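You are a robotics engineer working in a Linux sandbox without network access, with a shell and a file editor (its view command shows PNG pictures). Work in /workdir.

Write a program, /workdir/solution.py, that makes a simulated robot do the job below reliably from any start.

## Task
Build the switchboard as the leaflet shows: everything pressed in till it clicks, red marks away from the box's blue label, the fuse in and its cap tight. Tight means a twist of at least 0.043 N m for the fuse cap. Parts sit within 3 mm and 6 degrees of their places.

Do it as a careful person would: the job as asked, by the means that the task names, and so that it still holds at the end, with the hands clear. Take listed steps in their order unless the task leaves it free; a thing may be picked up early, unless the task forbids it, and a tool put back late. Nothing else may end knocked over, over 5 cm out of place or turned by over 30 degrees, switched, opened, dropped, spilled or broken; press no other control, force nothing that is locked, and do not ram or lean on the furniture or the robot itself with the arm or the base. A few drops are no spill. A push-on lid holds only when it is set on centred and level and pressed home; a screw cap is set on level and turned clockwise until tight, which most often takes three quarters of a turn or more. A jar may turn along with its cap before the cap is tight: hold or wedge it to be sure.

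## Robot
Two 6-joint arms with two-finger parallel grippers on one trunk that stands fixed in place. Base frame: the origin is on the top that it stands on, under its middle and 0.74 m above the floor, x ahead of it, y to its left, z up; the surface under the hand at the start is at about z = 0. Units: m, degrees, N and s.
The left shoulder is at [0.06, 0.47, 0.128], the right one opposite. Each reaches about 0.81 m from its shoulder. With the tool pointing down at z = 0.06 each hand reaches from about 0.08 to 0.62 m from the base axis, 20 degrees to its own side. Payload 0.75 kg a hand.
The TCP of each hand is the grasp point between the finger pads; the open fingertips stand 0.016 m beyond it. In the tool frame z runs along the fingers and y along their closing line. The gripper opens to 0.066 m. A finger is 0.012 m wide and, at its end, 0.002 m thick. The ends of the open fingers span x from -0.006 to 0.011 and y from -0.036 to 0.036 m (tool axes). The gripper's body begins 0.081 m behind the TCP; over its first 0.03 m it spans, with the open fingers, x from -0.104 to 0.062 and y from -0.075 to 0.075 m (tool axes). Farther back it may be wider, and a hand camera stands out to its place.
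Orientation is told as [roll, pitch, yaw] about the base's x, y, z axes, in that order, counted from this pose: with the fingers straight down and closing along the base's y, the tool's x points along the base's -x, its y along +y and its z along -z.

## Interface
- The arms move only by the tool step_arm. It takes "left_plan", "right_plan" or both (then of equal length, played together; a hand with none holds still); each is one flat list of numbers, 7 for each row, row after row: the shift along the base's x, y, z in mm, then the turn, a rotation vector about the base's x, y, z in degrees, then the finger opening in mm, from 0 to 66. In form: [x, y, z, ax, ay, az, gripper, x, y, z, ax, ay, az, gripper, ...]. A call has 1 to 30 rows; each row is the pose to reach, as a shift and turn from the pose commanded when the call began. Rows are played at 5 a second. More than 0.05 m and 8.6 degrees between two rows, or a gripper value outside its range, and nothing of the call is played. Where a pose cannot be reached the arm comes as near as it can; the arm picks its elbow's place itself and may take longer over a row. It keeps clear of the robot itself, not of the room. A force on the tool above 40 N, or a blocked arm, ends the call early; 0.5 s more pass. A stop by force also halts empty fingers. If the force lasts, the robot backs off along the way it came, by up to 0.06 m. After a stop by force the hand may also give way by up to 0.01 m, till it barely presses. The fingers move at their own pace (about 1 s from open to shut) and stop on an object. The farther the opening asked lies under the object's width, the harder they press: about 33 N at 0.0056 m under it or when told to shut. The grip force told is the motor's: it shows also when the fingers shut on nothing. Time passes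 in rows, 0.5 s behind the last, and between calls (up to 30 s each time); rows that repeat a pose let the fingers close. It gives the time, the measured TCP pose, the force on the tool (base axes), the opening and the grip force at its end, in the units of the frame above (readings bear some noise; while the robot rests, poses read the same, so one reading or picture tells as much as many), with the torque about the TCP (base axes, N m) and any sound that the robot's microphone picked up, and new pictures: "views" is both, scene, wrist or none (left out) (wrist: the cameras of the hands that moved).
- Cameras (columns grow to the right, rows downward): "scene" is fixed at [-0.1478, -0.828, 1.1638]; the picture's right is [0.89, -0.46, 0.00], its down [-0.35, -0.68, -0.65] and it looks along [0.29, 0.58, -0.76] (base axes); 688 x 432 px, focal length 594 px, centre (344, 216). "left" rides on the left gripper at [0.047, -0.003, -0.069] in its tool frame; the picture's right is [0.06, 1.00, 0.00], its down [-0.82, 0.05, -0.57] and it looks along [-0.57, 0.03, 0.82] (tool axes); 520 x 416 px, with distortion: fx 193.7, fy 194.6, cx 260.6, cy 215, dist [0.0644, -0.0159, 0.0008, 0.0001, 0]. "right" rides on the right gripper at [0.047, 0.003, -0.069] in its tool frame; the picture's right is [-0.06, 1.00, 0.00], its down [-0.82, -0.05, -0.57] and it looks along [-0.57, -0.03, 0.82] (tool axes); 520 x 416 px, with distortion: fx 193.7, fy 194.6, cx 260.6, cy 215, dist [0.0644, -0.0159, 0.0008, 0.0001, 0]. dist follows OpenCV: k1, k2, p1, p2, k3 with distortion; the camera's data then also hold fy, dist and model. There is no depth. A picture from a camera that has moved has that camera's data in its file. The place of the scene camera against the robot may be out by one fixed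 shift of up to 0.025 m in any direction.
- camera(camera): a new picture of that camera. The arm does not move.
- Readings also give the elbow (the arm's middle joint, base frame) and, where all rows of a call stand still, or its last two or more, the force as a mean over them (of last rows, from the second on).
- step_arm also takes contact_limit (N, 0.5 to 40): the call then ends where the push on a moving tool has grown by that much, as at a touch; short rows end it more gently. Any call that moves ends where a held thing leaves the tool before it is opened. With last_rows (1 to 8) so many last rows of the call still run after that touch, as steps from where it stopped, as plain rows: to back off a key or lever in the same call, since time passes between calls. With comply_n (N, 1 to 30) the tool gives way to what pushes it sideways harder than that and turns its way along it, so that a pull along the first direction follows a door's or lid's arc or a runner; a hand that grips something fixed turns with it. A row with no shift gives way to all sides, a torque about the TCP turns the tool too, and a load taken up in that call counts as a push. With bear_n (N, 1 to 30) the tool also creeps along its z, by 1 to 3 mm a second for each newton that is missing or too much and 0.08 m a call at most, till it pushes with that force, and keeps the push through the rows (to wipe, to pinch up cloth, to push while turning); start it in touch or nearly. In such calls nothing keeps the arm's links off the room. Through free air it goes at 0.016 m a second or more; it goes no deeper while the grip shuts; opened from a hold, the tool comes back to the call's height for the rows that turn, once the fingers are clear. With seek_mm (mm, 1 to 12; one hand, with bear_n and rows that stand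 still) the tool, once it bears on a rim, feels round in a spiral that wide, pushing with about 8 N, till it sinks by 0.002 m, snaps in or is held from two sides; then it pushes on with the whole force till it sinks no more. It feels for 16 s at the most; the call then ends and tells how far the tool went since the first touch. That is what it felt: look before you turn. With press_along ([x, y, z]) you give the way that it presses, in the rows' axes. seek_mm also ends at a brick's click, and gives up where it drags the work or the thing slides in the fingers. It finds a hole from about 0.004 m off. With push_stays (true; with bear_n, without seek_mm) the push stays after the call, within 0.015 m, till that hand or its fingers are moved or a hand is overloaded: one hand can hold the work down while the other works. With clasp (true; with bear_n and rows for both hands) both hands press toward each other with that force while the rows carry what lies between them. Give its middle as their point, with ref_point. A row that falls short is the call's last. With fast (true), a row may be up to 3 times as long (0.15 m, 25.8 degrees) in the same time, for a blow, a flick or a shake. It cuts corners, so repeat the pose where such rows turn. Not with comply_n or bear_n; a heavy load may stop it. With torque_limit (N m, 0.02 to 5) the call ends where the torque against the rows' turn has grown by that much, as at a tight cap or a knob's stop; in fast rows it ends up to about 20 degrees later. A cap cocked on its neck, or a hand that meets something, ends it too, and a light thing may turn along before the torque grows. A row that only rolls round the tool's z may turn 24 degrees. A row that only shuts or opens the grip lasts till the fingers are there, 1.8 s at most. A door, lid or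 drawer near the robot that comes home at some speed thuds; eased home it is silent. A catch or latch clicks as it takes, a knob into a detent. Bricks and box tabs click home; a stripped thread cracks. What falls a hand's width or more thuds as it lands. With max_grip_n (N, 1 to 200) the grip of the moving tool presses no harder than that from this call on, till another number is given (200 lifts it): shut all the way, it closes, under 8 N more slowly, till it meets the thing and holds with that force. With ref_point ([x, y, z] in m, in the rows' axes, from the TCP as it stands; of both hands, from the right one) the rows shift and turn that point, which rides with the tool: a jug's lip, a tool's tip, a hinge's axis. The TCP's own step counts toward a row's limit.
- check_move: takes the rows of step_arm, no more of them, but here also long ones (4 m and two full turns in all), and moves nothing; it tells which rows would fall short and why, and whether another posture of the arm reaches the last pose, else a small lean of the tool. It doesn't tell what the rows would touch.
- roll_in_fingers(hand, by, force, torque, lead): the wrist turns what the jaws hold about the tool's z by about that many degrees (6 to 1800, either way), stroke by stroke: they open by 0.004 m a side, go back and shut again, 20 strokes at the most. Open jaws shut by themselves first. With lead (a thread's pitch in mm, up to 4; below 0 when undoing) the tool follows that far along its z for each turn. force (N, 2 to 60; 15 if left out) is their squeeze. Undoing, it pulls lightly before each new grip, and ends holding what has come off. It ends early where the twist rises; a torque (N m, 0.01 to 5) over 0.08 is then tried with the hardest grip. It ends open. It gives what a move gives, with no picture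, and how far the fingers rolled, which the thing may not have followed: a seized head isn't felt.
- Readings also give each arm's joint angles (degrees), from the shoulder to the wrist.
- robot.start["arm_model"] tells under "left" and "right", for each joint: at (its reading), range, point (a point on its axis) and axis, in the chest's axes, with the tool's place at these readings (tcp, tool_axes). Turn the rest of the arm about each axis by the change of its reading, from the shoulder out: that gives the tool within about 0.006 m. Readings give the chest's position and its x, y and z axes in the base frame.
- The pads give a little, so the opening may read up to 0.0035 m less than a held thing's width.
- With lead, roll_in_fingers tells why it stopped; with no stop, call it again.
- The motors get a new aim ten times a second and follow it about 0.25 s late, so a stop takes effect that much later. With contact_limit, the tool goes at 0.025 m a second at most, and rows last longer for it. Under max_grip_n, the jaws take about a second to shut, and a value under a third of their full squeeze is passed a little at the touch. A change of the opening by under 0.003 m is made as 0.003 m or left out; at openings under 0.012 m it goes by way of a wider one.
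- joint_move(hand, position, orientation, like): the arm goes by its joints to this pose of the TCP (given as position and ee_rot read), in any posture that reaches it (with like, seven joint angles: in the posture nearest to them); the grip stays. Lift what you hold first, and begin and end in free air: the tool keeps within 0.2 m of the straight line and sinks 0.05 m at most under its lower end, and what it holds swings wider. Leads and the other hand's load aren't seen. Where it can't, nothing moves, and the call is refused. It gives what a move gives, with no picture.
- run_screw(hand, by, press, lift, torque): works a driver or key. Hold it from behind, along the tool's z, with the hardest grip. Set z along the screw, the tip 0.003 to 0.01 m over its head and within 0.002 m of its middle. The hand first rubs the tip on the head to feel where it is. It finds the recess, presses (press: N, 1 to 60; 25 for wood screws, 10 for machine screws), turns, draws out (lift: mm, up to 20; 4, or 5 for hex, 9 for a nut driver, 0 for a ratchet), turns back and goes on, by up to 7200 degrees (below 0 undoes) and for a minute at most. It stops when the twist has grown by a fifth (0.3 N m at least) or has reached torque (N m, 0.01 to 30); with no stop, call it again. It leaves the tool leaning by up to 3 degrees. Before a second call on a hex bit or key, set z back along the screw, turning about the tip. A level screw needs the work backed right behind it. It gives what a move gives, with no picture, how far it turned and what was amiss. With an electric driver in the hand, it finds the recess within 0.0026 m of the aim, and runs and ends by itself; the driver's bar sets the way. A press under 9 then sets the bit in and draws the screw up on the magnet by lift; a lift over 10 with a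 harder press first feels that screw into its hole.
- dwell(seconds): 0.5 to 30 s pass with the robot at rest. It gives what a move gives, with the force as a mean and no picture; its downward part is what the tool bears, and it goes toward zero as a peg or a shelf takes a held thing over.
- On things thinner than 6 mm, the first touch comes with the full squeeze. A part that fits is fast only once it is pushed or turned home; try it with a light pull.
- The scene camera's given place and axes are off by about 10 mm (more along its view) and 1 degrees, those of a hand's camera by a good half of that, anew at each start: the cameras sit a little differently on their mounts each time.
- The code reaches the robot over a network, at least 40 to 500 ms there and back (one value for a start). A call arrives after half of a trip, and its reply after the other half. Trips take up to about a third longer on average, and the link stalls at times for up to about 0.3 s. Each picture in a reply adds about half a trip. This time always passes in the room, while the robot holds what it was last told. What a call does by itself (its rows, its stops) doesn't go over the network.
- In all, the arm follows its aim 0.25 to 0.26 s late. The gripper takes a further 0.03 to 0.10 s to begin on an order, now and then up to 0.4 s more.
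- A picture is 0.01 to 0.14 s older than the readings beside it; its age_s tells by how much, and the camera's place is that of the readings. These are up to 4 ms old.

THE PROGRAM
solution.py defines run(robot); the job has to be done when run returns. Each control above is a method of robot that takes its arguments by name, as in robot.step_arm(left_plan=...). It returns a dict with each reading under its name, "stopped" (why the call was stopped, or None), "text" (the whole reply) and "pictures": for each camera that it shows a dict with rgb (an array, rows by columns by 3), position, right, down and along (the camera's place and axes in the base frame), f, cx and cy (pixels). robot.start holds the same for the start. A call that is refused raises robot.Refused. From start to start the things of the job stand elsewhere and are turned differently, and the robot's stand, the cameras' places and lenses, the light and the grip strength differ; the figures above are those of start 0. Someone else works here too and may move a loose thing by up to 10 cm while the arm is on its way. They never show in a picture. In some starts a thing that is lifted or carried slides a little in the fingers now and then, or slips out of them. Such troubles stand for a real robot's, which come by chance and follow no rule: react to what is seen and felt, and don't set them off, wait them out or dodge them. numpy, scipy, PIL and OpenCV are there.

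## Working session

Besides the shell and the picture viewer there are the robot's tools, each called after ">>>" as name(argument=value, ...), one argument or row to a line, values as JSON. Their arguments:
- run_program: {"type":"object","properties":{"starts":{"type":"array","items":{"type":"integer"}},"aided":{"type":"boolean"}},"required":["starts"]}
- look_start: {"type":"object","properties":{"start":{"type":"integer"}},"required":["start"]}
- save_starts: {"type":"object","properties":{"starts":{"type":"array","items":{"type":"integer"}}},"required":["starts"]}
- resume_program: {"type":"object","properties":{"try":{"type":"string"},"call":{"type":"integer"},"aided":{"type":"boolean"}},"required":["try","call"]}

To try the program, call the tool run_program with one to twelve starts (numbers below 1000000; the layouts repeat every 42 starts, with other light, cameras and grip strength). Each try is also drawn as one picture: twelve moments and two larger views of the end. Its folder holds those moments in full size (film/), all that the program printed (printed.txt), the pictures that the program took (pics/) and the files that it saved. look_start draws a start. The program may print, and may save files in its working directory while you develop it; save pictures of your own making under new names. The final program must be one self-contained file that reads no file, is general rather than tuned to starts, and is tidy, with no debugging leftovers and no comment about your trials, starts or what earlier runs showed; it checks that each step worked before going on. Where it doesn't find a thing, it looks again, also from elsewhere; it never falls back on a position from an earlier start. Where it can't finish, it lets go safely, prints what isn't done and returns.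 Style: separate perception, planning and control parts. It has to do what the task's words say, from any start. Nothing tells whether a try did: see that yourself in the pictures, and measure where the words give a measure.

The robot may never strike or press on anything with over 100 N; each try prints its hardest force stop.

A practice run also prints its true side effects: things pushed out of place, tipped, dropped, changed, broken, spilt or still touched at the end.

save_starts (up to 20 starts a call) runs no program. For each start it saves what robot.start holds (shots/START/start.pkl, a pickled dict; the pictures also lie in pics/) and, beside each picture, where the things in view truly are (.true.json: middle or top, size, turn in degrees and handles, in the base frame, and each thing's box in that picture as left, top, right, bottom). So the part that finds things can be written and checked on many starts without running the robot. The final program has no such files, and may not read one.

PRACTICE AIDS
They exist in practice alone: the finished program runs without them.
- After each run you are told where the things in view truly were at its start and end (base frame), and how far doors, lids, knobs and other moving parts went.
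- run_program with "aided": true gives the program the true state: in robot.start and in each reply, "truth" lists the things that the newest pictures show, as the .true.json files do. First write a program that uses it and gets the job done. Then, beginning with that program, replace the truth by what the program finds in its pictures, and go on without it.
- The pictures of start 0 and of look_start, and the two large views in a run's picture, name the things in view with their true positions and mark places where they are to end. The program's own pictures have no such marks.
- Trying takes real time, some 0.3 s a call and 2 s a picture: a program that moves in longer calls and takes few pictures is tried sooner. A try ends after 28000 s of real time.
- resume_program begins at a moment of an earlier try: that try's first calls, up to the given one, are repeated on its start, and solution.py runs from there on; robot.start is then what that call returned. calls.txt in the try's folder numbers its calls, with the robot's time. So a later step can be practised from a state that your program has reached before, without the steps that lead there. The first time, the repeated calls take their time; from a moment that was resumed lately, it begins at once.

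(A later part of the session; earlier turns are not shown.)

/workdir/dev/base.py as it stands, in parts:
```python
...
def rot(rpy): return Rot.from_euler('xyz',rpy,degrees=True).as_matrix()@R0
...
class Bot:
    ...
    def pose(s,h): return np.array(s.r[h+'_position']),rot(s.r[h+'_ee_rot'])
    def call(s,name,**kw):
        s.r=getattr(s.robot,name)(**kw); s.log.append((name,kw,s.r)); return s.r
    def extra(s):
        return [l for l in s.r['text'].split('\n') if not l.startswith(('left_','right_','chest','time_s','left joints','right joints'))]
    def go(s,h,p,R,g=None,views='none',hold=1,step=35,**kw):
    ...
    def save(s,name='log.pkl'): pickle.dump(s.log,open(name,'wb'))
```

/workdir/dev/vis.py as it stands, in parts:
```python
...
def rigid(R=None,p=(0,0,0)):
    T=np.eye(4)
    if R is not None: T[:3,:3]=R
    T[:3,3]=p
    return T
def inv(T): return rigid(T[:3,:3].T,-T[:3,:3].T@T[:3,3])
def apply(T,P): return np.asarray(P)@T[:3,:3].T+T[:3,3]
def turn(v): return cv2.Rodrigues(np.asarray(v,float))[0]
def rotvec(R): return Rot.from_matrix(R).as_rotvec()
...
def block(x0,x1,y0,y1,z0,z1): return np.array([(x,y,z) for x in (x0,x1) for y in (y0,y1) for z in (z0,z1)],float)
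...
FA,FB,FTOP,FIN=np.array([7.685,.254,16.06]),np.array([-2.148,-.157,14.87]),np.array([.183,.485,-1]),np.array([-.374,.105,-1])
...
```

View /workdir/dev/m1.png

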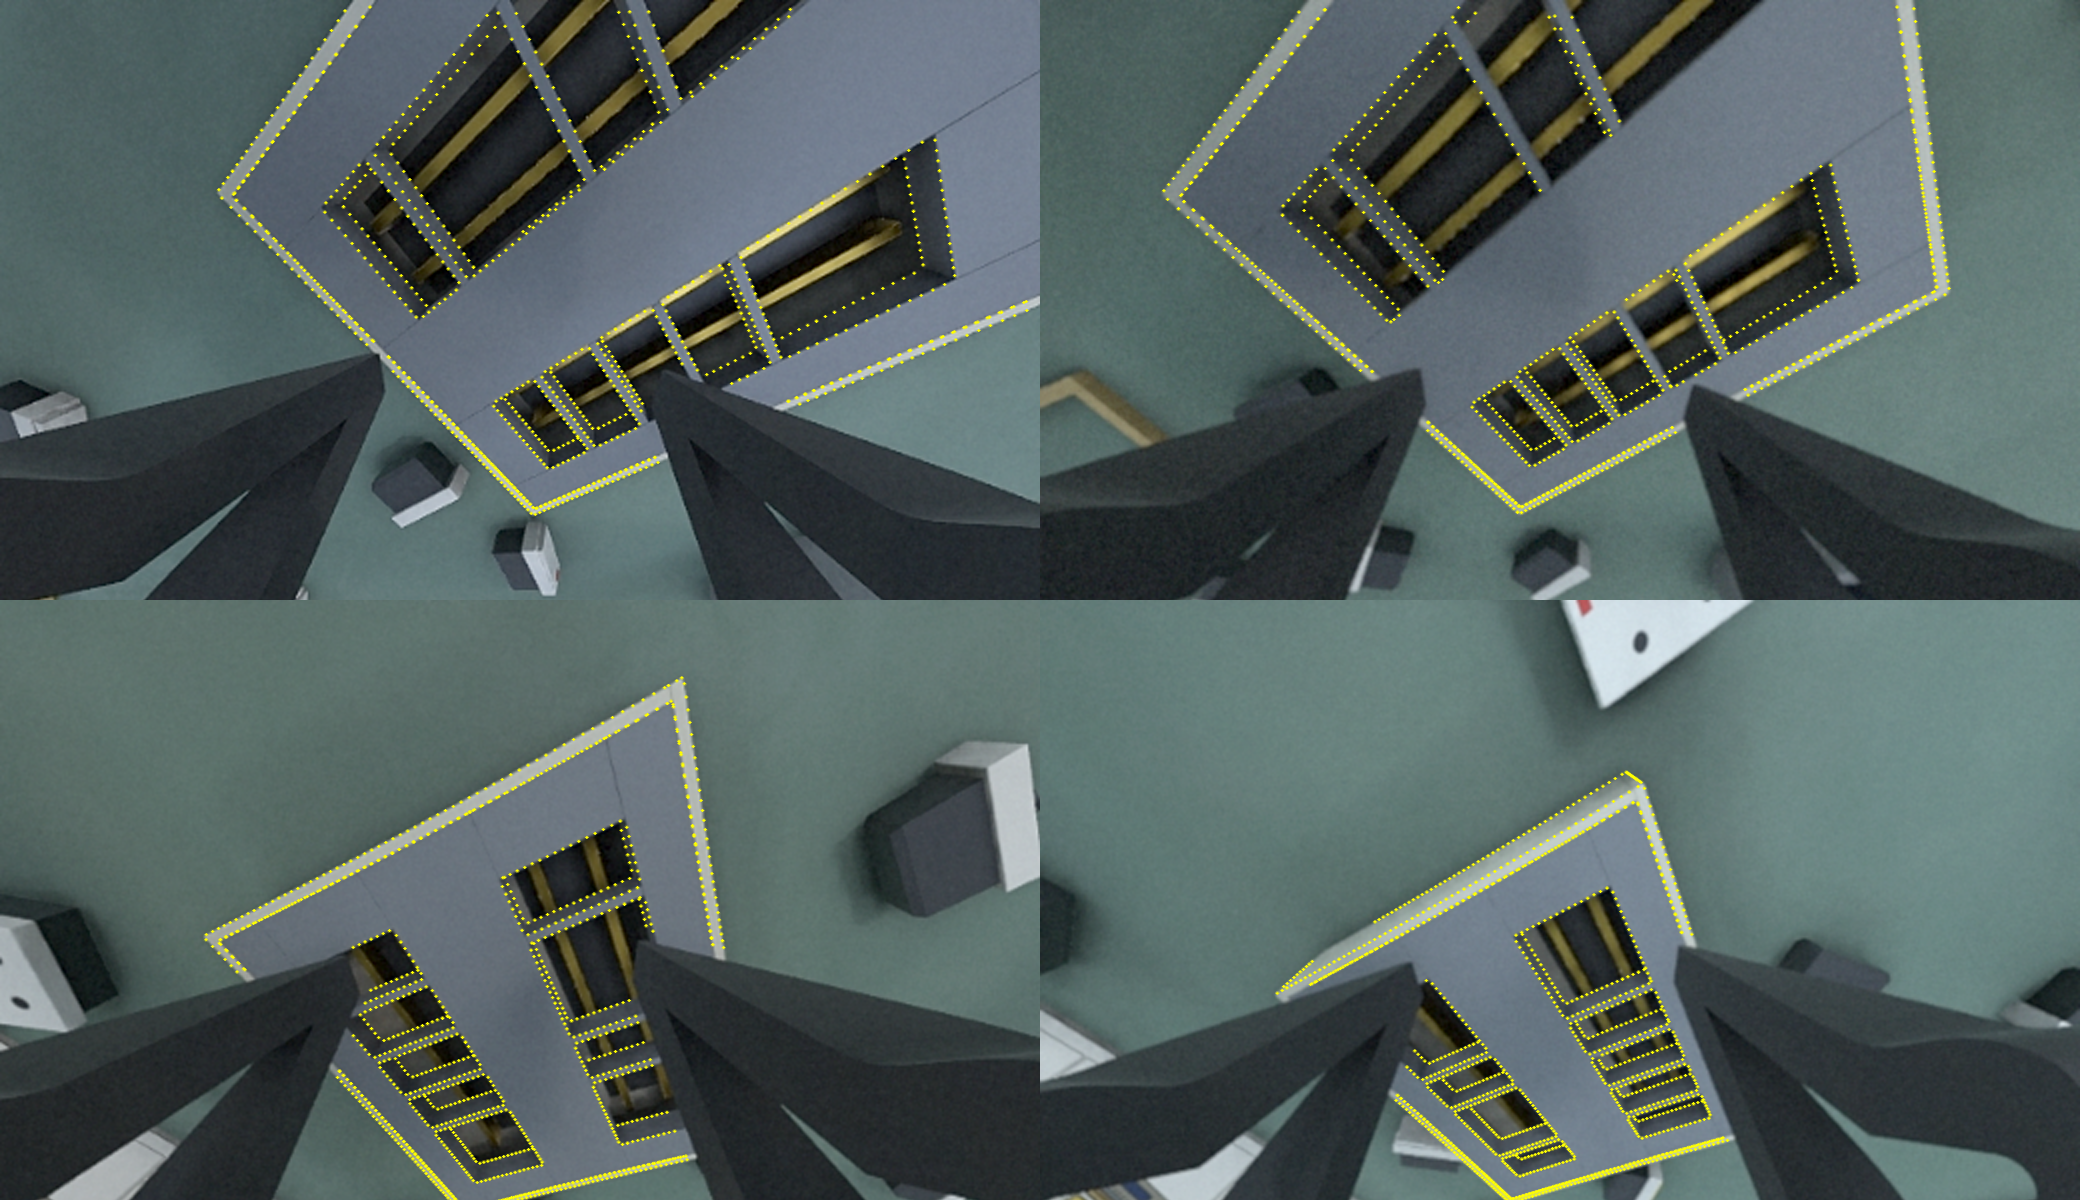

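```bash
cd /workdir/dev; cat > kin.py <<'E'
from vis import *
import pickle
from base import rot,Rz
AM=pickle.load(open('/workdir/shots/0/start.pkl','rb'))['arm_model']
JI=[0,1,3,4,5,6]
def fk(h,q,full=False,am=AM):
    a=am[h]; T=np.eye(4); axes=[]
    for j in JI:
        ax=np.array(a['axis'][j]); ax/=np.linalg.norm(ax); p=np.array(a['point'][j])*1000+[0,0,128]
        axes.append((apply(T,p),T[:3,:3]@ax))
        R=turn(ax*np.radians(q[j]-a['at'][j])); T=T@rigid(R,p-R@p)
    U,_,V=np.linalg.svd(np.array(a['tool_axes']).T)
    T=T@rigid(U@V,np.array(a['tcp'])*1000+[0,0,128])
    return (T,axes) if full else T
if __name__=='__main__':
    for h in AM:
        T,ax=fk(h,np.zeros(7),True); print(h); print(np.round(T,3)); [print(np.round(p,2),np.round(a,3)) for p,a in ax]
E
python3 kin.py; cat > t4.py <<'E'
from kin import *
np.set_printoptions(suppress=True,linewidth=200,precision=1)
D=pickle.load(open('arm.pkl','rb'))
for k in (0,3):
  for a in D[20*k:20*k+20]:
    Tt=a['Tb']@inv(a['M'])@inv(a['mount']); Tr=a['Tt']; 
    Tf=fk(a['h'],a['q'])
    az=np.arctan2(Tr[1,3]-(470 if a['h']=='left' else -470),Tr[0,3]-60); Ra=turn([0,0,az])
    print(a['h'][0],np.array(a['q'])[JI],'| dp',Ra.T@(Tt[:3,3]-Tr[:3,3]),'dr',Ra.T@np.degrees(rotvec(Tt[:3,:3]@Tr[:3,:3].T)),'| fk',Tf[:3,3]-Tr[:3,3],'%.1f'%a['sc'])
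  print()
E
python3 t4.py
```

```text
left
[[ 1.00000e+00  1.00000e-03 -1.00000e-03  1.19418e+02]
 [-1.00000e-03  1.00000e+00  0.00000e+00  4.69928e+02]
 [ 1.00000e-03 -0.00000e+00  1.00000e+00  9.27907e+02]
 [ 0.00000e+00  0.00000e+00  0.00000e+00  1.00000e+00]]
[ 60. 470.  80.] [ 0.  0. -1.]
[ 60. 470. 128.] [0. 1. 0.]
[119.46 469.99 428.03] [0. 1. 0.]
[119.49 470.03 628.06] [ 0.  0. -1.]
[119.46 470.05 728.08] [0. 1. 0.]
[119.47 470.01 832.9 ] [ 0. -0. -1.]
right
[[ 1.00000e+00 -1.00000e-03 -1.00000e-03  1.19343e+02]
 [ 1.00000e-03  1.00000e+00  0.00000e+00 -4.69994e+02]
 [ 1.00000e-03 -0.00000e+00  1.00000e+00  9.27804e+02]
 [ 0.00000e+00  0.00000e+00  0.00000e+00  1.00000e+00]]
[  60. -470.   80.] [0. 0. 1.]
[  60. -470.  128.] [-0.  1.  0.]
[ 119.53 -469.97  427.99] [-0.  1.  0.]
[ 119.43 -470.05  627.99] [0. 0. 1.]
[ 119.43 -469.95  727.98] [ 0.  1. -0.]
[ 119.41 -470.03  832.79] [-0.  0.  1.]
l [67.5 30.3 70.8  1.  79.2 -0.2] | dp [-1.1  5.1 -5.1] dr [3.3 1.3 0.6] | fk [ 0.2 -0.1 -0.2] 0.9
l [67.4 30.1 56.4  1.  94.2 -0.2] | dp [-0.8  4.3 -4.6] dr [3.3 1.2 1.4] | fk [ 0.  -0.1  0.7] 0.9
l [67.4  9.  88.5  1.  83.5 -0.3] | dp [-0.7  5.9 -4.2] dr [3.5 1.2 0.9] | fk [-0.1  0.   0.1] 0.9
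l [ 67.3  -9.8 109.9   1.   80.5  -0.7] | dp [-0.8  8.  -3.1] dr [3.4 1.4 0.7] | fk [-0.5 -0.  -0.1] 0.9
l [67.4 20.5 86.6  1.  73.5 -0.6] | dp [-1.4  5.7 -4.7] dr [3.3 1.4 0.3] | fk [-0.5 -0.1 -0.4] 0.9
l [67.7 24.1 80.8  0.2 75.2 49.6] | dp [-0.9  4.8 -4.9] dr [3.5 1.2 0.4] | fk [-0.4 -0.1 -0.2] 0.9
l [ 68.1  24.4  80.3  -0.7  75.8 100.2] | dp [-0.3  4.7 -4.4] dr [3.6 1.2 0.5] | fk [-0.2  0.3 -0.4] 0.9
l [ 68.2  24.9  79.4  -1.1  77.  150.7] | dp [ 0.9  5.2 -4.4] dr [3.7 1.4 0.5] | fk [ 0.4 -0.2 -0.4] 0.9
l [ 68.2  24.9  79.8  -0.6  75.8 100.5] | dp [-0.   4.8 -4.8] dr [3.6 1.2 0.5] | fk [ 0.4 -0.1 -0.3] 0.9
l [67.7 24.9 80.3  0.7 75.6 -0.2] | dp [-1.   5.4 -4.7] dr [3.3 1.3 0.5] | fk [ 0.  -0.5 -0.3] 0.9
l [ 67.7  25.   79.4   0.9  77.1 -50.4] | dp [-0.8  6.1 -4.7] dr [3.3 1.5 0.5] | fk [-0.3  0.  -0.4] 0.9
l [  67.6   25.2   79.     0.6   77.6 -100.3] | dp [-0.1  6.1 -4.8] dr [3.4 1.6 0.5] | fk [-0.3  0.  -0.4] 0.9
l [  67.8   25.7   78.3   -0.2   78.4 -149.7] | dp [ 0.5  6.1 -4.4] dr [3.6 1.6 0.5] | fk [ 0.1  0.4 -0.6] 0.9
l [ 67.3   8.5 105.7   1.4  38.5 -91.6] | dp [ 0.1  2.7 -6.4] dr [ 2.   1.6 -0.3] | fk [0.1 0.5 0.2] 0.9
l [ 67.3   8.  107.3   2.1  35.8  -2.1] | dp [-0.4  1.4 -6.9] dr [ 2.   1.3 -0.4] | fk [ 0.2  0.2 -0.2] 0.9
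l [ 80.3  20.8  87.  -28.4  80.7  18.6] | dp [2.5 5.2 0.9] dr [ 3.8 -0.7  0.4] | fk [-0.5 -0.  -0.5] 0.9
l [ 54.9  21.3  86.8  30.1  81.3 -19.9] | dp [-4.3  2.9 -8.5] dr [ 2.7  3.  -0.4] | fk [-0.4  0.1 -0.1] 0.9
l [67.3 17.5 89.3  0.9 88.7 -0.8] | dp [-1.2  7.2 -2.9] dr [3.9 1.4 0.3] | fk [-0.1 -0.1  0. ] 0.9
l [67.3 30.4 70.6  0.8 79.8 -0.7] | dp [-1.3  5.1 -5. ] dr [3.3 1.4 0.6] | fk [ 0.3  0.3 -0.1] 0.9
l [67.4 31.5 72.7  0.9 75.7 -0.7] | dp [-1.4  5.1 -5. ] dr [3.2 1.4 0.5] | fk [-0.6 -0.2 -0.3] 0.9

r [68.1 33.  66.5  0.7 81.  -0.1] | dp [-13.1   3.5   0. ] dr [-1.1 -3.9 -1.2] | fk [ 0.2 -0.4 -0.2] 0.5
r [68.  33.3 51.4  0.8 96.1 -0.2] | dp [-14.    4.1   0.2] dr [-1.2 -4.1 -1.5] | fk [-0.2 -0.2 -0.1] 0.5
r [67.7 11.9 84.6  0.8 84.5 -0.6] | dp [ 7.  11.4  0.4] dr [-1.  -4.1 -1.2] | fk [-0.1  0.2  0.6] 0.8
r [ 67.5  -7.3 107.6   0.8  80.4  -0.9] | dp [ 6.4 11.6  0.7] dr [-1.2 -4.  -1.2] | fk [-0.2 -0.1 -0.1] 0.8
r [68.1 22.4 83.7  0.8 74.4 -0.4] | dp [ 7.7 11.3  0. ] dr [-1. -4. -1.] | fk [ 0.2 -0.1 -0.2] 0.9
r [ 67.9  27.2  76.1   1.   78.  -50.4] | dp [ 8.  10.5 -0.1] dr [-0.9 -3.8 -1.2] | fk [-0.  -0.2 -0.4] 0.9
r [  67.9   27.9   74.8    0.5   79.4 -100.2] | dp [-12.1   2.6  -1.1] dr [-0.9 -3.8 -1.2] | fk [ 0.4 -0.4  0.2] 0.5
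r [  68.4   28.2   74.4   -0.5   79.5 -149.3] | dp [-11.2   2.8  -0.3] dr [-1.2 -3.5 -1.1] | fk [-0.  -0.4 -0.5] 0.5
r [  68.1   28.2   74.3    0.5   79.3 -100.8] | dp [-12.1   2.3   0.1] dr [-1.2 -3.6 -1.1] | fk [-0.2 -0.   0.4] 0.6
r [67.8 28.1 76.2  0.8 77.  -0.6] | dp [ 7.9 11.5 -0.1] dr [-1.1 -3.9 -1.1] | fk [0.2 0.2 0.2] 0.9
r [68.1 27.8 76.7  0.1 76.3 49.9] | dp [-12.5   4.1  -0. ] dr [-1.3 -4.1 -1.1] | fk [0.3 0.4 0.5] 0.6
r [ 68.4  27.8  76.7  -0.8  77.  100.2] | dp [-11.4   4.1  -0.1] dr [-1.4 -3.8 -1. ] | fk [ 0.4 -0.  -0.4] 0.5
r [ 68.7  27.7  75.8  -1.1  78.1 150.7] | dp [-10.7   3.4  -0.1] dr [-1.2 -3.6 -1. ] | fk [0.1 0.1 0.2] 0.7
r [ 68.8  10.  104.9  -1.7  36.2  91.8] | dp [-14.    7.6   5.9] dr [-0.7 -4.3 -0.5] | fk [-0.6  0.1 -0.2] 0.6
r [ 68.    9.9 104.8   1.7  36.6  -1.5] | dp [-14.9   5.    5.7] dr [-0.1 -4.1 -0.6] | fk [-0.2  0.5  0.6] 0.6
r [ 55.4  23.3  83.9  30.1  81.8 -19.3] | dp [ 6.   7.8 -3.4] dr [-1.9 -2.  -2.6] | fk [ 0.2  0.  -0. ] 1.0
r [ 80.4  23.1  83.6 -28.6  81.4  18. ] | dp [-9.3  9.7 -2.9] dr [-1.2 -4.4  0.6] | fk [ 0.2 -0.  -0.4] 0.4
r [68.  19.7 86.5  0.4 89.5  0. ] | dp [ 7.2 11.1 -3.2] dr [-1.4 -3.9 -1. ] | fk [-0.6 -0.2 -0.2] 0.9
r [68.  32.6 66.8  0.9 81.2 -0.4] | dp [-13.    3.5  -0.1] dr [-1.1 -3.9 -1.2] | fk [-0.4 -0.  -0.4] 0.5
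r [68.  33.8 68.6  0.9 77.4 -0.4] | dp [ 7.8 11.6  0.2] dr [-1.1 -3.9 -1.2] | fk [-0.1 -0.3 -0.3] 0.9
```

```bash
cd /workdir/dev; cat > t5.py <<'E'
import os; os.environ['OMP_NUM_THREADS']='1'
from kin import *
np.set_printoptions(suppress=True,linewidth=220,precision=2)
D=[a for a in pickle.load(open('arm.pkl','rb')) if a['sc']>.78]
keys=sorted({(a['run'],a['h']) for a in D}); print(len(D))
def cols(a):
    T,ax=fk(a['h'],a['q'],True); p=T[:3,3]; R=T[:3,:3]
    J=np.array([np.r_[np.cross(u,p-c),u*57.3]/57.3 for c,u in ax]).T
    com=[(ax[1][0]+ax[2][0])/2,(ax[2][0]+ax[4][0])/2,ax[4][0]+R[:,2]*80]; m=[.8,.8,.8]
    tq=[sum(m[i]*np.cross(com[i]-ax[j][0],[0,0,-1])@ax[j][1] for i in range(i0,3))/100 for j,i0 in ((1,0),(2,1),(3,2),(4,2))]
    C={'joint':J,'flex':J[:,1:5]*tq,'lash':J[:,1:5]*np.tanh(np.array(tq)/.05)}
    C['baset']=np.r_[np.eye(3),np.zeros((3,3))]
    C['baser']=np.array([np.r_[np.cross(u,p-ax[0][0])/57.3,u] for u in np.eye(3)]).T
    C['toolt']=np.r_[R,np.zeros((3,3))]; C['toolr']=np.r_[np.zeros((3,3)),R]
    C['wr']=np.r_[np.zeros((3,3)),np.eye(3)]
    q=np.radians(np.array(a['q'])[JI]); 
    C['gain']=J*(q-[1.1,.4,1.3,0,1.3,0])
    C['geom']=np.concatenate([np.array([np.r_[np.cross(u,p-ax[j][0])/57.3,u] for u in np.eye(3)]).T[:,:0] for j in (1,)],1)
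    n=ax[1][1]; f=ax[3][1]
    C['twist']=np.array([np.r_[np.cross(u,p-c)/57.3,u] for c,u in ((ax[1][0],np.cross(n,[0,0,1])),(ax[2][0],np.cross(n,f)),(ax[4][0],np.cross(ax[4][1],f)),(ax[4][0],np.cross(ax[4][1],ax[5][1])))]).T
    Tb=a['Tb']; C['box']=np.array([[1,0,0,0,0,0],[0,1,0,0,0,0],np.r_[np.cross([0,0,1],p-Tb[:3,3])/57.3,0,0,1]]).T
    return C,tq
for a in D:
    Tt=a['Tb']@inv(a['M'])@inv(a['mount']); a['C'],a['tq']=cols(a)
    for nm,Tr in (('read',a['Tt']),('fk',fk(a['h'],a['q'])),('cam',a['vT']@inv(pickle.load(open('fing.pkl','rb'))[1][a['h']]))):
        a[nm]=np.r_[Tt[:3,3]-Tr[:3,3],np.degrees(rotvec(Tt[:3,:3]@Tr[:3,:3].T))]
W=np.array([1,1,1,3,3,3])/.3
def test(groups,src='cam',show=False):
    R=[]
    for k in keys:
        S=[a for a in D if (a['run'],a['h'])==k]
        A=np.concatenate([np.concatenate([a['C'][g]*s for g,s in groups.items()],1)*W[:,None] for a in S]); y=np.concatenate([a[src]*W for a in S])
        x=np.linalg.solve(A.T@A+np.eye(A.shape[1]),A.T@y); R.append((y-A@x).reshape(-1,6)/W)
        if show:
            o=0;print(k[0][-7:],k[1][0],end=' ')
            for g,s in groups.items():
                n=S[0]['C'][g].shape[1]; 
                if g!='box': print(g,x[o:o+n]*s,end=' ')
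                o+=n
            print()
    R=np.concatenate(R); print(list(groups),src,np.sqrt((R**2).mean(0)))
for src in ('read','fk','cam'): test(dict(box=.3,joint=3,toolt=1,toolr=.5),src)
test(dict(box=.3,joint=3,toolt=1,toolr=.5,flex=.5))
test(dict(box=.3,joint=3,toolt=1,toolr=.5,flex=.5,lash=.5))
test(dict(box=.3,joint=3,toolt=1,toolr=3,flex=.5))
test(dict(box=.3,joint=3,toolt=5,toolr=3,flex=.5))
test(dict(box=.3,joint=3,toolt=1,toolr=.5,flex=.5,baset=5,baser=1))
test(dict(box=.3,joint=3,toolt=1,toolr=.5,flex=.5,gain=2))
test(dict(box=.3,joint=3,toolt=1,toolr=.5,flex=.5,twist=2))
test(dict(box=.3,joint=3,toolt=1,toolr=.5,flex=.5,baset=5,baser=1,twist=2,gain=2))
test(dict(box=.3,joint=3,toolt=2,toolr=1,flex=.5),show=True)
E
python3 t5.py
```

```text
220
['box', 'joint', 'toolt', 'toolr'] read [0.31 0.33 0.37 0.09 0.09 0.06]
['box', 'joint', 'toolt', 'toolr'] fk [0.36 0.35 0.44 0.09 0.09 0.08]
['box', 'joint', 'toolt', 'toolr'] cam [0.31 0.33 0.38 0.08 0.09 0.06]
['box', 'joint', 'toolt', 'toolr', 'flex'] cam [0.31 0.32 0.32 0.09 0.09 0.06]
['box', 'joint', 'toolt', 'toolr', 'flex', 'lash'] cam [0.31 0.32 0.33 0.09 0.09 0.06]
['box', 'joint', 'toolt', 'toolr', 'flex'] cam [0.31 0.32 0.32 0.08 0.09 0.06]
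['box', 'joint', 'toolt', 'toolr', 'flex'] cam [0.31 0.32 0.32 0.09 0.09 0.06]
['box', 'joint', 'toolt', 'toolr', 'flex', 'baset', 'baser'] cam [0.18 0.16 0.23 0.08 0.06 0.03]
['box', 'joint', 'toolt', 'toolr', 'flex', 'gain'] cam [0.28 0.27 0.32 0.09 0.09 0.07]
['box', 'joint', 'toolt', 'toolr', 'flex', 'twist'] cam [0.21 0.27 0.34 0.09 0.08 0.05]
['box', 'joint', 'toolt', 'toolr', 'flex', 'baset', 'baser', 'twist', 'gain'] cam [0.14 0.14 0.2  0.06 0.06 0.02]
_start1 l joint [ 0.85  1.22 -0.67 -3.56  0.98  1.95] toolt [ 0.61 -0.19  0.08] toolr [ 0.14 -0.14 -0.22] flex [-0.04  0.04 -0.42 -0.04] 
_start1 r joint [ 0.01 -0.23 -0.02  0.57 -0.19  2.94] toolt [ 0.8  -0.14  1.05] toolr [-0.08 -0.24  0.33] flex [ 0.03 -0.04 -0.02 -0.04] 
start12 l joint [ 0.7  -0.96 -0.03  0.67 -2.33 -1.29] toolt [0.96 0.02 0.73] toolr [ 0.11 -0.12  0.14] flex [ 0.05  0.13  0.35 -0.18] 
start12 r joint [ 1.7  -1.39  1.46 -0.97 -4.19  1.74] toolt [ 1.58  0.43 -0.85] toolr [ 0.01 -0.26  0.19] flex [ 0.11 -0.08  0.16 -0.07] 
start14 l joint [ 0.11  0.17 -0.03 -1.53  0.24 -2.95] toolt [ 0.82 -0.14  0.15] toolr [ 0.16 -0.23  0.33] flex [ 0.01  0.14 -0.25 -0.22] 
start14 r joint [-0.11  0.71 -0.29 -0.7   0.97  0.65] toolt [0.78 0.01 0.53] toolr [-0.06 -0.19  0.07] flex [-0.02 -0.03 -0.42 -0.08] 
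start16 l joint [-0.82 -0.97  0.74  2.51 -0.88  1.34] toolt [ 0.61 -0.17  0.35] toolr [ 0.19 -0.16 -0.15] flex [ 0.05  0.03  0.09 -0.23] 
start16 r joint [ 1.31 -0.32 -0.52 -1.9  -1.53  0.44] toolt [ 1.12 -0.31  1.24] toolr [-0.12 -0.22  0.05] flex [0.02 0.08 0.31 0.11] 
_start2 l joint [ 0.58 -0.4   0.14  0.47 -1.97 -5.57] toolt [0.98 0.12 1.32] toolr [ 0.15 -0.35  0.62] flex [ 0.03 -0.03  0.21  0.13] 
_start2 r joint [ 0.32 -0.77  0.28  0.5  -1.24  1.1 ] toolt [ 0.89 -0.11  0.93] toolr [-0.17 -0.32  0.12] flex [0.04 0.   0.29 0.05] 
start27 l joint [-0.01 -0.62 -0.61  0.68 -0.55 -2.7 ] toolt [0.85 0.17 0.93] toolr [ 0.19 -0.08  0.3 ] flex [0.04 0.16 0.2  0.09] 
start27 r joint [ 1.46 -0.37  0.36 -2.01 -1.99 -1.34] toolt [ 1.06 -0.07  0.51] toolr [-0.08 -0.11 -0.15] flex [ 0.05 -0.04  0.14 -0.04] 
['box', 'joint', 'toolt', 'toolr', 'flex'] cam [0.31 0.32 0.32 0.09 0.09 0.06]
```

```bash
cd /workdir
cat > solution.py <<'E'
import sys; sys.path.insert(0,'/workdir/dev')
from base import *
def run(robot):
    b=Bot(robot); h='right'
    def show(tag):
        p,R=b.pose(h); print(tag,'t',b.r['time_s'],'cmd',np.round(b.cmd[h][0]*1000,1),'err',np.round((p-b.cmd[h][0])*1000,1),np.round(np.degrees(Rot.from_matrix(R@b.cmd[h][1].T).as_rotvec()),1),'F',b.r[h+'_wrist_force'],b.extra())
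    R=rot([0,0,20]); p=np.array([0.36,-0.06,0.1])
    b.go('left',[0.3,0.42,0.2],rot([0,0,0]))
    b.go(h,p,R); show('arrive')
    for s in (1,2,4,8,16): b.call('dwell',seconds=s); show('dwell')
    for ax in range(3):
        for k in range(4): p=p+np.eye(3)[ax]*.001; b.go(h,p,R); show('+%d'%ax)
        for k in range(4): p=p-np.eye(3)[ax]*.001; b.go(h,p,R); show('-%d'%ax)
    p=p+[0,0,-.03]; b.go(h,p,R); show('down')
    for amp in (4,8):
        p=p+[0.02,0.02,0]; b.go(h,p,R); show('side')
        rows=[]
        for i in range(10):
            a=amp*(1-i/10)*(-1)**i; rows+=[a*.6,a*.6,a,0,0,0,66]
        b.call('step_arm',right_plan=rows+[0,0,0,0,0,0,66]); show('dither')
        p=p+[-0.02,-0.02,0]; b.go(h,p,R); show('side')
    rng=np.random.default_rng(1)
    p0=p.copy()
    for k in range(150):
        s=[.001,.003,.01,.03][k%4]
        if k%12==11: p0=np.array([rng.uniform(.2,.4),rng.uniform(-.4,-.08),rng.uniform(.1,.13)]); p=p0.copy(); R=rot([0,0,rng.uniform(-60,120)])
        p=p+rng.normal(size=3)*s*[1,1,.5]; p[2]=max(p[2],.075); R=Rot.from_rotvec(rng.normal(size=3)*s*2).as_matrix()@R
        b.go(h,p,R,hold=k%3); b.log[-1]+=(b.cmd[h][0].copy(),b.cmd[h][1].copy())
    R=rot([0,0,0]); p=np.array([0.25,-0.4,0.08]); b.go(h,p,R,g=0,hold=5); show('above')
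    p[2]=0.035; b.go(h,p,R); show('low')
    def raw(tag,rows,**kw):
        b.call('step_arm',right_plan=[float(x) for r in rows for x in r],**kw); print(tag,b.r['time_s'],b.r[h+'_position'],b.r[h+'_ee_rot'],b.r[h+'_wrist_force'],b.r['stopped'],b.extra())
    raw('touch',[[0,0,-4*i,0,0,0,0] for i in range(1,10)],contact_limit=5)
    raw('still',[[0,0,0,0,0,0,0]]*3)
    for k in range(4): raw('down2',[[0,0,-4,0,0,0,0]]*3)
    raw('up',[[0,0,40,0,0,0,0]]*3)
    raw('bear',[[0,0,0,0,0,0,0]]*15,bear_n=15)
    raw('still',[[0,0,0,0,0,0,0]]*3)
    raw('up',[[0,0,30,0,0,0,0]]*3)
    print(robot.check_move(right_plan=[0,0,30,0,0,0,0,500,0,0,0,0,0,0]))
    b.save()
E
```

```text
(no output)
```

>>> run_program(
  starts=[4],
)

```text
start 4: the program ran to its end; ended at 271 s after 201 calls; force stops 1, the hardest at 41 N; side effects: none; picture: runs/008_start4/film.png
truly, at the start (base frame, m): switchboard box middle [0.298, 0.117, 0.02], turned 8.0 degrees; cartridge fuse middle [0.257, -0.254, 0.021], turned -80.0 degrees; switch module middle [0.271, 0.313, 0.011], turned -151.0 degrees; socket module middle [0.093, 0.052, 0.016], turned -34.0 degrees; switch module middle [0.254, -0.089, 0.011], turned 108.0 degrees; socket module middle [0.232, -0.418, 0.016], turned -120.0 degrees; fuse holder module middle [0.079, -0.072, 0.011], turned -83.0 degrees; pilot light module middle [0.147, 0.372, 0.01], turned -102.0 degrees; switch module middle [0.0, 0.266, 0.011], turned 39.0 degrees; bell push module middle [0.204, 0.272, 0.01], turned -98.0 degrees; fan regulator module middle [0.176, -0.196, 0.021], turned 65.0 degrees; regulator knob middle [-0.01, -0.259, 0.008], turned 126.0 degrees; cover frame middle [0.428, 0.315, 0.004], turned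 -93.0 degrees; cover frame middle [0.389, -0.353, 0.004], turned -114.0 degrees; switchboard leaflet middle [0.563, -0.019, 0.133], turned -90.0 degrees; fuse block middle [0.257, -0.254, 0.008], turned -80.0 degrees
truly, at the end (base frame, m): switchboard box middle [0.298, 0.117, 0.02], turned 8.0 degrees; cartridge fuse middle [0.257, -0.254, 0.021], turned -80.0 degrees; switch module middle [0.271, 0.313, 0.011], turned -151.0 degrees; socket module middle [0.093, 0.052, 0.016], turned -34.0 degrees; switch module middle [0.307, -0.086, 0.011], turned 111.0 degrees; socket module middle [0.226, -0.428, 0.016], turned -119.0 degrees; fuse holder module middle [0.079, -0.072, 0.011], turned -83.0 degrees; pilot light module middle [0.147, 0.372, 0.01], turned -102.0 degrees; switch module middle [0.0, 0.266, 0.011], turned 39.0 degrees; bell push module middle [0.204, 0.272, 0.01], turned -98.0 degrees; fan regulator module middle [0.176, -0.196, 0.021], turned 65.0 degrees; regulator knob middle [-0.01, -0.259, 0.008], turned 126.0 degrees; fuse cap middle [0.405, -0.166, 0.009], turned 101.0 degrees; cover frame middle [0.428, 0.315, 0.004], turned -93.0 degrees; cover frame middle [0.389, -0.353, 0.004], turned -114.0 degrees; fuse block middle [0.257, -0.254, 0.008], turned -80.0 degrees
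m can: row 1 (row 1: the arm would meet the robot's body; short by 0.028 m and 4.0 degrees)"]
!! None ["right hand out of reach, approached as far as the arm can: row 1 (row 1: the arm would meet the robot's body; short by 0.03 m and 4.0 degrees)"]
!! None ["right hand out of reach, approached as far as the arm can: row 1 (row 1: the arm would meet the robot's body; short by 0.025 m and 3.0 degrees)"]
above t 254.5 cmd [ 250. -400.   80.] err [-4.2 -0.1 -3.2] [-0.6  0.5 -0.2] F [-3.1, -0.6, 0.7] []
low t 255.8 cmd [ 250. -400.   35.] err [0.3 2.4 2.6] [-0.  -0.6 -0.3] F [1.4, 0.4, 6.1] []
touch 257.2 [0.2506, -0.3963, 0.0304] [0.1, -0.3, -0.2] [0.5, 0.6, -2.7] stopped in row 4 (right hand): the force on the tool changed by as much as was asked; the commanded pose now lies on the row's line, as far along as the tool got ["stopped in row 4 (right hand): the force on the tool changed by as much as was asked; the commanded pose now lies on the row's line, as far along as the tool got"]
still 258.5 [0.2507, -0.3962, 0.0306] [0.2, -0.3, -0.2] [0.7, 0.9, -1.5] None []
down2 259.7 [0.2527, -0.3954, 0.0306] [0.4, -0.8, -0.2] [0.3, -0.9, 1.0] None []
down2 261.0 [0.2544, -0.3947, 0.0279] [0.5, -1.1, -0.2] [0.5, -0.2, 3.1] None []
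down2 262.2 [0.254, -0.3949, 0.0236] [0.5, -1.2, -0.2] [-0.2, 0.2, 2.8] None []
down2 263.4 [0.2543, -0.3951, 0.0196] [0.5, -1.1, -0.2] [-0.3, -0.3, 3.2] None []
up 264.7 [0.2474, -0.3976, 0.0521] [0.1, 0.0, -0.1] [0.2, 0.2, -2.5] None []
bear 268.1 [0.2549, -0.3937, 0.0157] [0.6, -1.5, -0.2] [0.0, 0.6, 0.7] stopped in row 14 (right hand): the force on the tool passed its limit at 41 N (the readings are from after the stop); the commanded pose is now the measured one ['stops so far: 1, the hardest at 41 N', 'stopped in row 14 (right hand): the force on the tool passed its limit at 41 N (the readings are from after the stop); the commanded pose is now the measured one']
still 269.3 [0.2549, -0.394, 0.0157] [0.6, -1.5, -0.2] [-0.5, -0.2, 0.1] None ['stops so far: 1, the hardest at 41 N']
up 270.6 [0.251, -0.396, 0.0395] [0.2, -0.6, -0.3] [-0.9, 0.8, -2.6] None ['stops so far: 1, the hardest at 41 N']
{'stopped': None, 'text': 'right hand would fall short: row 2 (row 2: the arm is stretched; short by 0.103 m and 0.0 degrees; no clear posture reaches the last pose from here)', 'right hand would fall short': 'row 2 (row 2: the arm is stretched; short by 0.103 m and 0.0 degrees; no clear posture reaches the last pose from here)', 'pictures': {}}
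```

```bash
cd /workdir; head -42 runs/008_start4/printed.txt | cut -c1-150; grep -c '!!' runs/008_start4/printed.txt; python3 -c "
import pickle,numpy as np
L=pickle.load(open('runs/008_start4/log.pkl','rb'))
for l in L:
    if 'out of reach' in l[2]['text']: print(l[2]['right_position'],l[2]['right_ee_rot'],l[2]['text'].split('can: ')[1][:70])
" | head -8
```

```text
arrive t 4.0 cmd [360. -60. 100.] err [-1.5 -4.2  8. ] [ 0.7  0.1 -0.3] F [-0.3, -0.1, 1.7] []
dwell t 5.7 cmd [360. -60. 100.] err [-1.6 -4.3  7.5] [ 0.6  0.1 -0.3] F [0.3, 0.8, 2.2] []
dwell t 8.3 cmd [360. -60. 100.] err [-1.7 -4.4  6.9] [ 0.6  0.2 -0.3] F [0.4, 0.2, 1.3] []
dwell t 12.9 cmd [360. -60. 100.] err [-2.  -4.5  6. ] [ 0.5  0.3 -0.3] F [-0.7, -0.4, 0.5] []
dwell t 21.6 cmd [360. -60. 100.] err [-2.1 -4.8  4.5] [ 0.4  0.4 -0.3] F [-0.7, -1.3, 0.6] []
dwell t 38.2 cmd [360. -60. 100.] err [-2.3 -4.8  3.2] [ 0.2  0.5 -0.3] F [-0.2, -0.2, 0.3] []
+0 t 39.2 cmd [361. -60. 100.] err [-3.3 -4.7  3.2] [ 0.2  0.5 -0.3] F [-1.4, -1.7, 0.5] []
+0 t 40.3 cmd [362. -60. 100.] err [-3.6 -3.8  2.3] [ 0.3  0.5 -0.3] F [-2.8, -3.7, -0.1] []
+0 t 41.5 cmd [363. -60. 100.] err [-3.6 -3.   3. ] [ 0.4  0.5 -0.2] F [-1.7, -2.7, -0.4] []
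+0 t 42.6 cmd [364. -60. 100.] err [-3.3 -3.6  2.5] [ 0.4  0.5 -0.2] F [-4.0, -4.1, -2.1] []
-0 t 43.6 cmd [363. -60. 100.] err [-2.3 -3.6  2.5] [ 0.4  0.5 -0.2] F [-1.4, -2.4, -0.1] []
-0 t 44.7 cmd [362. -60. 100.] err [-1.3 -3.6  2.4] [ 0.4  0.5 -0.2] F [1.2, -0.1, 1.2] []
-0 t 45.8 cmd [361. -60. 100.] err [-0.3 -3.6  2.3] [ 0.4  0.5 -0.2] F [-0.1, 0.1, 0.7] []
-0 t 46.8 cmd [360. -60. 100.] err [-0.1 -3.2  2.2] [ 0.4  0.5 -0.2] F [-0.8, -0.4, 0.1] []
+1 t 47.8 cmd [360. -59. 100.] err [-1.  -3.5  2.2] [ 0.4  0.5 -0.2] F [-0.5, 0.2, 0.0] []
+1 t 48.9 cmd [360. -58. 100.] err [-1.3 -4.1  2.1] [ 0.4  0.5 -0.3] F [-1.4, -1.5, 1.2] []
+1 t 49.9 cmd [360. -57. 100.] err [-1.  -4.7  1.8] [ 0.4  0.5 -0.3] F [-2.8, -4.3, -0.4] []
+1 t 50.9 cmd [360. -56. 100.] err [-1.1 -4.7  1.5] [ 0.4  0.5 -0.3] F [-2.7, -4.4, -0.5] []
-1 t 52.0 cmd [360. -57. 100.] err [-1.2 -3.7  1.5] [ 0.4  0.5 -0.3] F [-1.2, -1.6, 0.3] []
-1 t 53.0 cmd [360. -58. 100.] err [-1.2 -2.7  1.4] [ 0.4  0.5 -0.3] F [-0.8, -1.2, 0.6] []
-1 t 54.0 cmd [360. -59. 100.] err [-1.2 -1.7  1.3] [ 0.4  0.5 -0.3] F [-0.3, -0.2, 0.3] []
-1 t 55.0 cmd [360. -60. 100.] err [-1.7 -1.1  1. ] [ 0.2  0.5 -0.3] F [1.3, 2.2, 0.8] []
+2 t 56.1 cmd [360. -60. 101.] err [-2.  -1.5 -1. ] [ 0.2  0.6 -0.3] F [1.6, 3.3, 1.0] []
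+2 t 57.1 cmd [360. -60. 102.] err [-2.  -1.6 -2. ] [ 0.2  0.6 -0.3] F [-0.6, 0.7, 0.2] []
+2 t 58.2 cmd [360. -60. 103.] err [-2.2 -1.8 -3. ] [ 0.1  0.7 -0.3] F [0.5, -0.3, -1.2] []
+2 t 59.3 cmd [360. -60. 104.] err [-2.1 -1.8 -3.9] [ 0.1  0.7 -0.3] F [-0.3, -0.5, -0.1] []
-2 t 60.3 cmd [360. -60. 103.] err [-2.1 -1.8 -2.8] [ 0.1  0.7 -0.3] F [0.7, 1.5, 0.9] []
-2 t 61.5 cmd [360. -60. 102.] err [-2.2 -1.9 -1.9] [ 0.1  0.7 -0.3] F [1.4, 1.7, 0.3] []
-2 t 62.5 cmd [360. -60. 101.] err [-2.2 -2.  -0.9] [ 0.1  0.7 -0.3] F [1.6, 1.4, 0.8] []
-2 t 63.6 cmd [360. -60. 100.] err [-2.  -1.7 -0.3] [ 0.2  0.6 -0.3] F [1.8, 2.0, 0.9] []
down t 64.7 cmd [360. -60.  70.] err [-1.7 -1.3  6.3] [ 0.7  0.2 -0.3] F [-1.2, -0.3, 0.6] []
side t 65.7 cmd [380. -40.  70.] err [-3.5 -3.4  1.6] [ 0.3  0.5 -0.2] F [-3.3, -5.0, -1.3] []
dither t 68.5 cmd [380. -40.  70.] err [-1.7 -1.4  2.2] [ 0.4  0.5 -0.2] F [2.3, 1.3, 1.7] []
side t 69.6 cmd [360. -60.  70.] err [-1.6 -2.8 -9.1] [-0.6  1.2 -0.2] F [3.7, 5.4, -0.3] []
side t 70.6 cmd [380. -40.  70.] err [-2.3 -1.4  2.2] [ 0.4  0.5 -0.2] F [-4.0, -4.9, -0.8] []
dither t 73.5 cmd [380. -40.  70.] err [-2.4 -2.8 -4.4] [-0.1  0.8 -0.1] F [-1.3, -0.7, -1.0] []
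side t 74.5 cmd [360. -60.  70.] err [-0.5 -3.1 -9.5] [-0.7  1.2 -0.2] F [3.1, 6.0, -0.4] []
!! None ["right hand out of reach, approached as far as the arm can: row 4 (row 4: the arm would meet the robot's body; short by 0.013 m and 0.0 degre
!! None ["right hand out of reach, approached as far as the arm can: row 1 (row 1: the arm would meet the robot's body; short by 0.016 m and 1.0 degre
!! None ["right hand out of reach, approached as far as the arm can: row 1 (row 1: the arm would meet the robot's body; short by 0.019 m and 2.0 degre
!! None ["right hand out of reach, approached as far as the arm can: row 1 (row 1: the arm would meet the robot's body; short by 0.007 m and 1.0 degre
!! None ["right hand out of reach, approached as far as the arm can: row 1 (row 1: the arm would meet the robot's body; short by 0.028 m and 4.0 degre
7
[0.1539, -0.3549, 0.0992] [-5.3, -0.2, 112.0] row 4 (row 4: the arm would meet the robot's body; short by 0.013 m an
[0.1534, -0.3559, 0.0989] [-5.3, -0.2, 112.0] row 1 (row 1: the arm would meet the robot's body; short by 0.016 m an
[0.1534, -0.356, 0.0988] [-5.3, -0.1, 112.0] row 1 (row 1: the arm would meet the robot's body; short by 0.019 m an
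[0.142, -0.3486, 0.0897] [-7.3, -2.2, 110.7] row 1 (row 1: the arm would meet the robot's body; short by 0.007 m an
[0.142, -0.3492, 0.0898] [-7.1, -2.2, 110.8] row 1 (row 1: the arm would meet the robot's body; short by 0.028 m an
[0.142, -0.3493, 0.0897] [-7.1, -2.2, 110.8] row 1 (row 1: the arm would meet the robot's body; short by 0.03 m and
[0.1418, -0.35, 0.09] [-7.1, -2.2, 110.8] row 1 (row 1: the arm would meet the robot's body; short by 0.025 m an
```

```bash
cd /workdir/dev; cat > kin.py <<'E'
from vis import *
import pickle
from base import rot
SIDE={'left':1,'right':-1}
UPPER=np.array([59.45,0,300.]); FORE=300.; HAND=199.8
LIM=np.radians([[-175,175],[-104,70],[2,178],[-175,175],[-105,126],[-175,175]])
def shoulder(h): return np.array([60.,470*SIDE[h],128])
def fk(h,q,full=False):
    s=-SIDE[h]; p=shoulder(h); R=np.eye(3); ax=[]
    for j,(off,u) in enumerate((((0,0,0),(0,0,s)),((0,0,0),(0,1,0)),(UPPER,(0,1,0)),((0,0,FORE),(0,0,s)),((0,0,0),(0,1,0)),((0,0,0),(0,0,s)))):
        p=p+R@off; ax.append((p,R@u)); R=R@turn(np.array(u)*q[j])
    T=rigid(R,p+R[:,2]*HAND)
    return (T,ax) if full else T
def ik(h,T):
    s=-SIDE[h]; w=T[:3,3]-T[:3,2]*HAND-shoulder(h); az=np.arctan2(w[1],w[0]); r=np.hypot(*w[:2]); d=np.hypot(r,w[2])
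    U=np.linalg.norm(UPPER); a0=np.arctan2(UPPER[0],UPPER[2])
    c=(d*d-U*U-FORE**2)/(2*U*FORE)
    if abs(c)>1: return None
    b=np.arccos(c); q2=np.arctan2(r,w[2])-np.arctan2(FORE*np.sin(b),U+FORE*np.cos(b))-a0; q3=b+a0
    W=(turn([0,0,az])@turn([0,q2+q3,0])).T@T[:3,:3]
    return np.array([s*az,q2,q3,s*np.arctan2(W[1,2],W[0,2]),np.arccos(np.clip(W[2,2],-1,1)),s*np.arctan2(W[2,1],-W[2,0])])
def tool(r,h): return rigid(rot(r[h+'_ee_rot']),np.array(r[h+'_position'])*1000)
E
cat > t6.py <<'E'
from kin import *
np.set_printoptions(suppress=True,linewidth=200,precision=2)
L=pickle.load(open('../runs/008_start4/log.pkl','rb')); h='right'
rows=[]; qp=None
for l in L:
    q=ik(h,tool(l[2],h))
    if len(l)>3 and 'out of' not in l[2]['text']:
        qc=ik(h,rigid(l[4],l[3]*1000)); rows.append(np.r_[np.degrees(np.r_[q,q-qp,q-qc]),np.array(l[2][h+'_joint angles'])[[0,1,3,4,5,6]]])
    qp=q
R=np.array(rows); print('ik-read',(R[:,:6]-R[:,18:]).mean(0),(R[:,:6]-R[:,18:]).std(0))
W=np.full((600,1500,3),255,np.uint8)
for j in range(6):
    ox,oy=250+500*(j%3),150+300*(j//3)
    cv2.line(W,(ox-240,oy),(ox+240,oy),(0,0,0)); cv2.line(W,(ox,oy-140),(ox,oy+140),(0,0,0))
    for y in (-1,-.5,.5,1): cv2.line(W,(ox-240,int(oy-y*120)),(ox+240,int(oy-y*120)),(220,220,220))
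    for r in R: cv2.circle(W,(int(ox+np.arcsinh(r[6+j]/.1)*38),int(oy-r[12+j]*120)),2,(255,0,0),-1)
    for sg in (1,-1):
        w=R[:,6+j]*sg>.3; print(j,sg,w.sum(),R[w,12+j].mean().round(2),R[w,12+j].std().round(2),end=' | ')
    print()
cv2.imwrite('m1.png',W)
E
python3 t6.py
```

```text
ik-read [ 0.01 -0.01 -0.02 -0.01 -0.01  0.05] [0.04 0.04 0.04 0.06 0.05 0.06]
0 1 44 -0.4 0.63 | 0 -1 35 -0.12 0.68 | 
1 1 28 -0.55 0.67 | 1 -1 54 0.33 0.77 | 
2 1 55 -0.54 0.81 | 2 -1 28 0.32 0.76 | 
3 1 31 0.29 0.87 | 3 -1 36 0.87 0.76 | 
4 1 39 0.62 1.06 | 4 -1 40 1.36 1.09 | 
5 1 54 -0.61 1.08 | 5 -1 39 -0.57 1.15 | 
```

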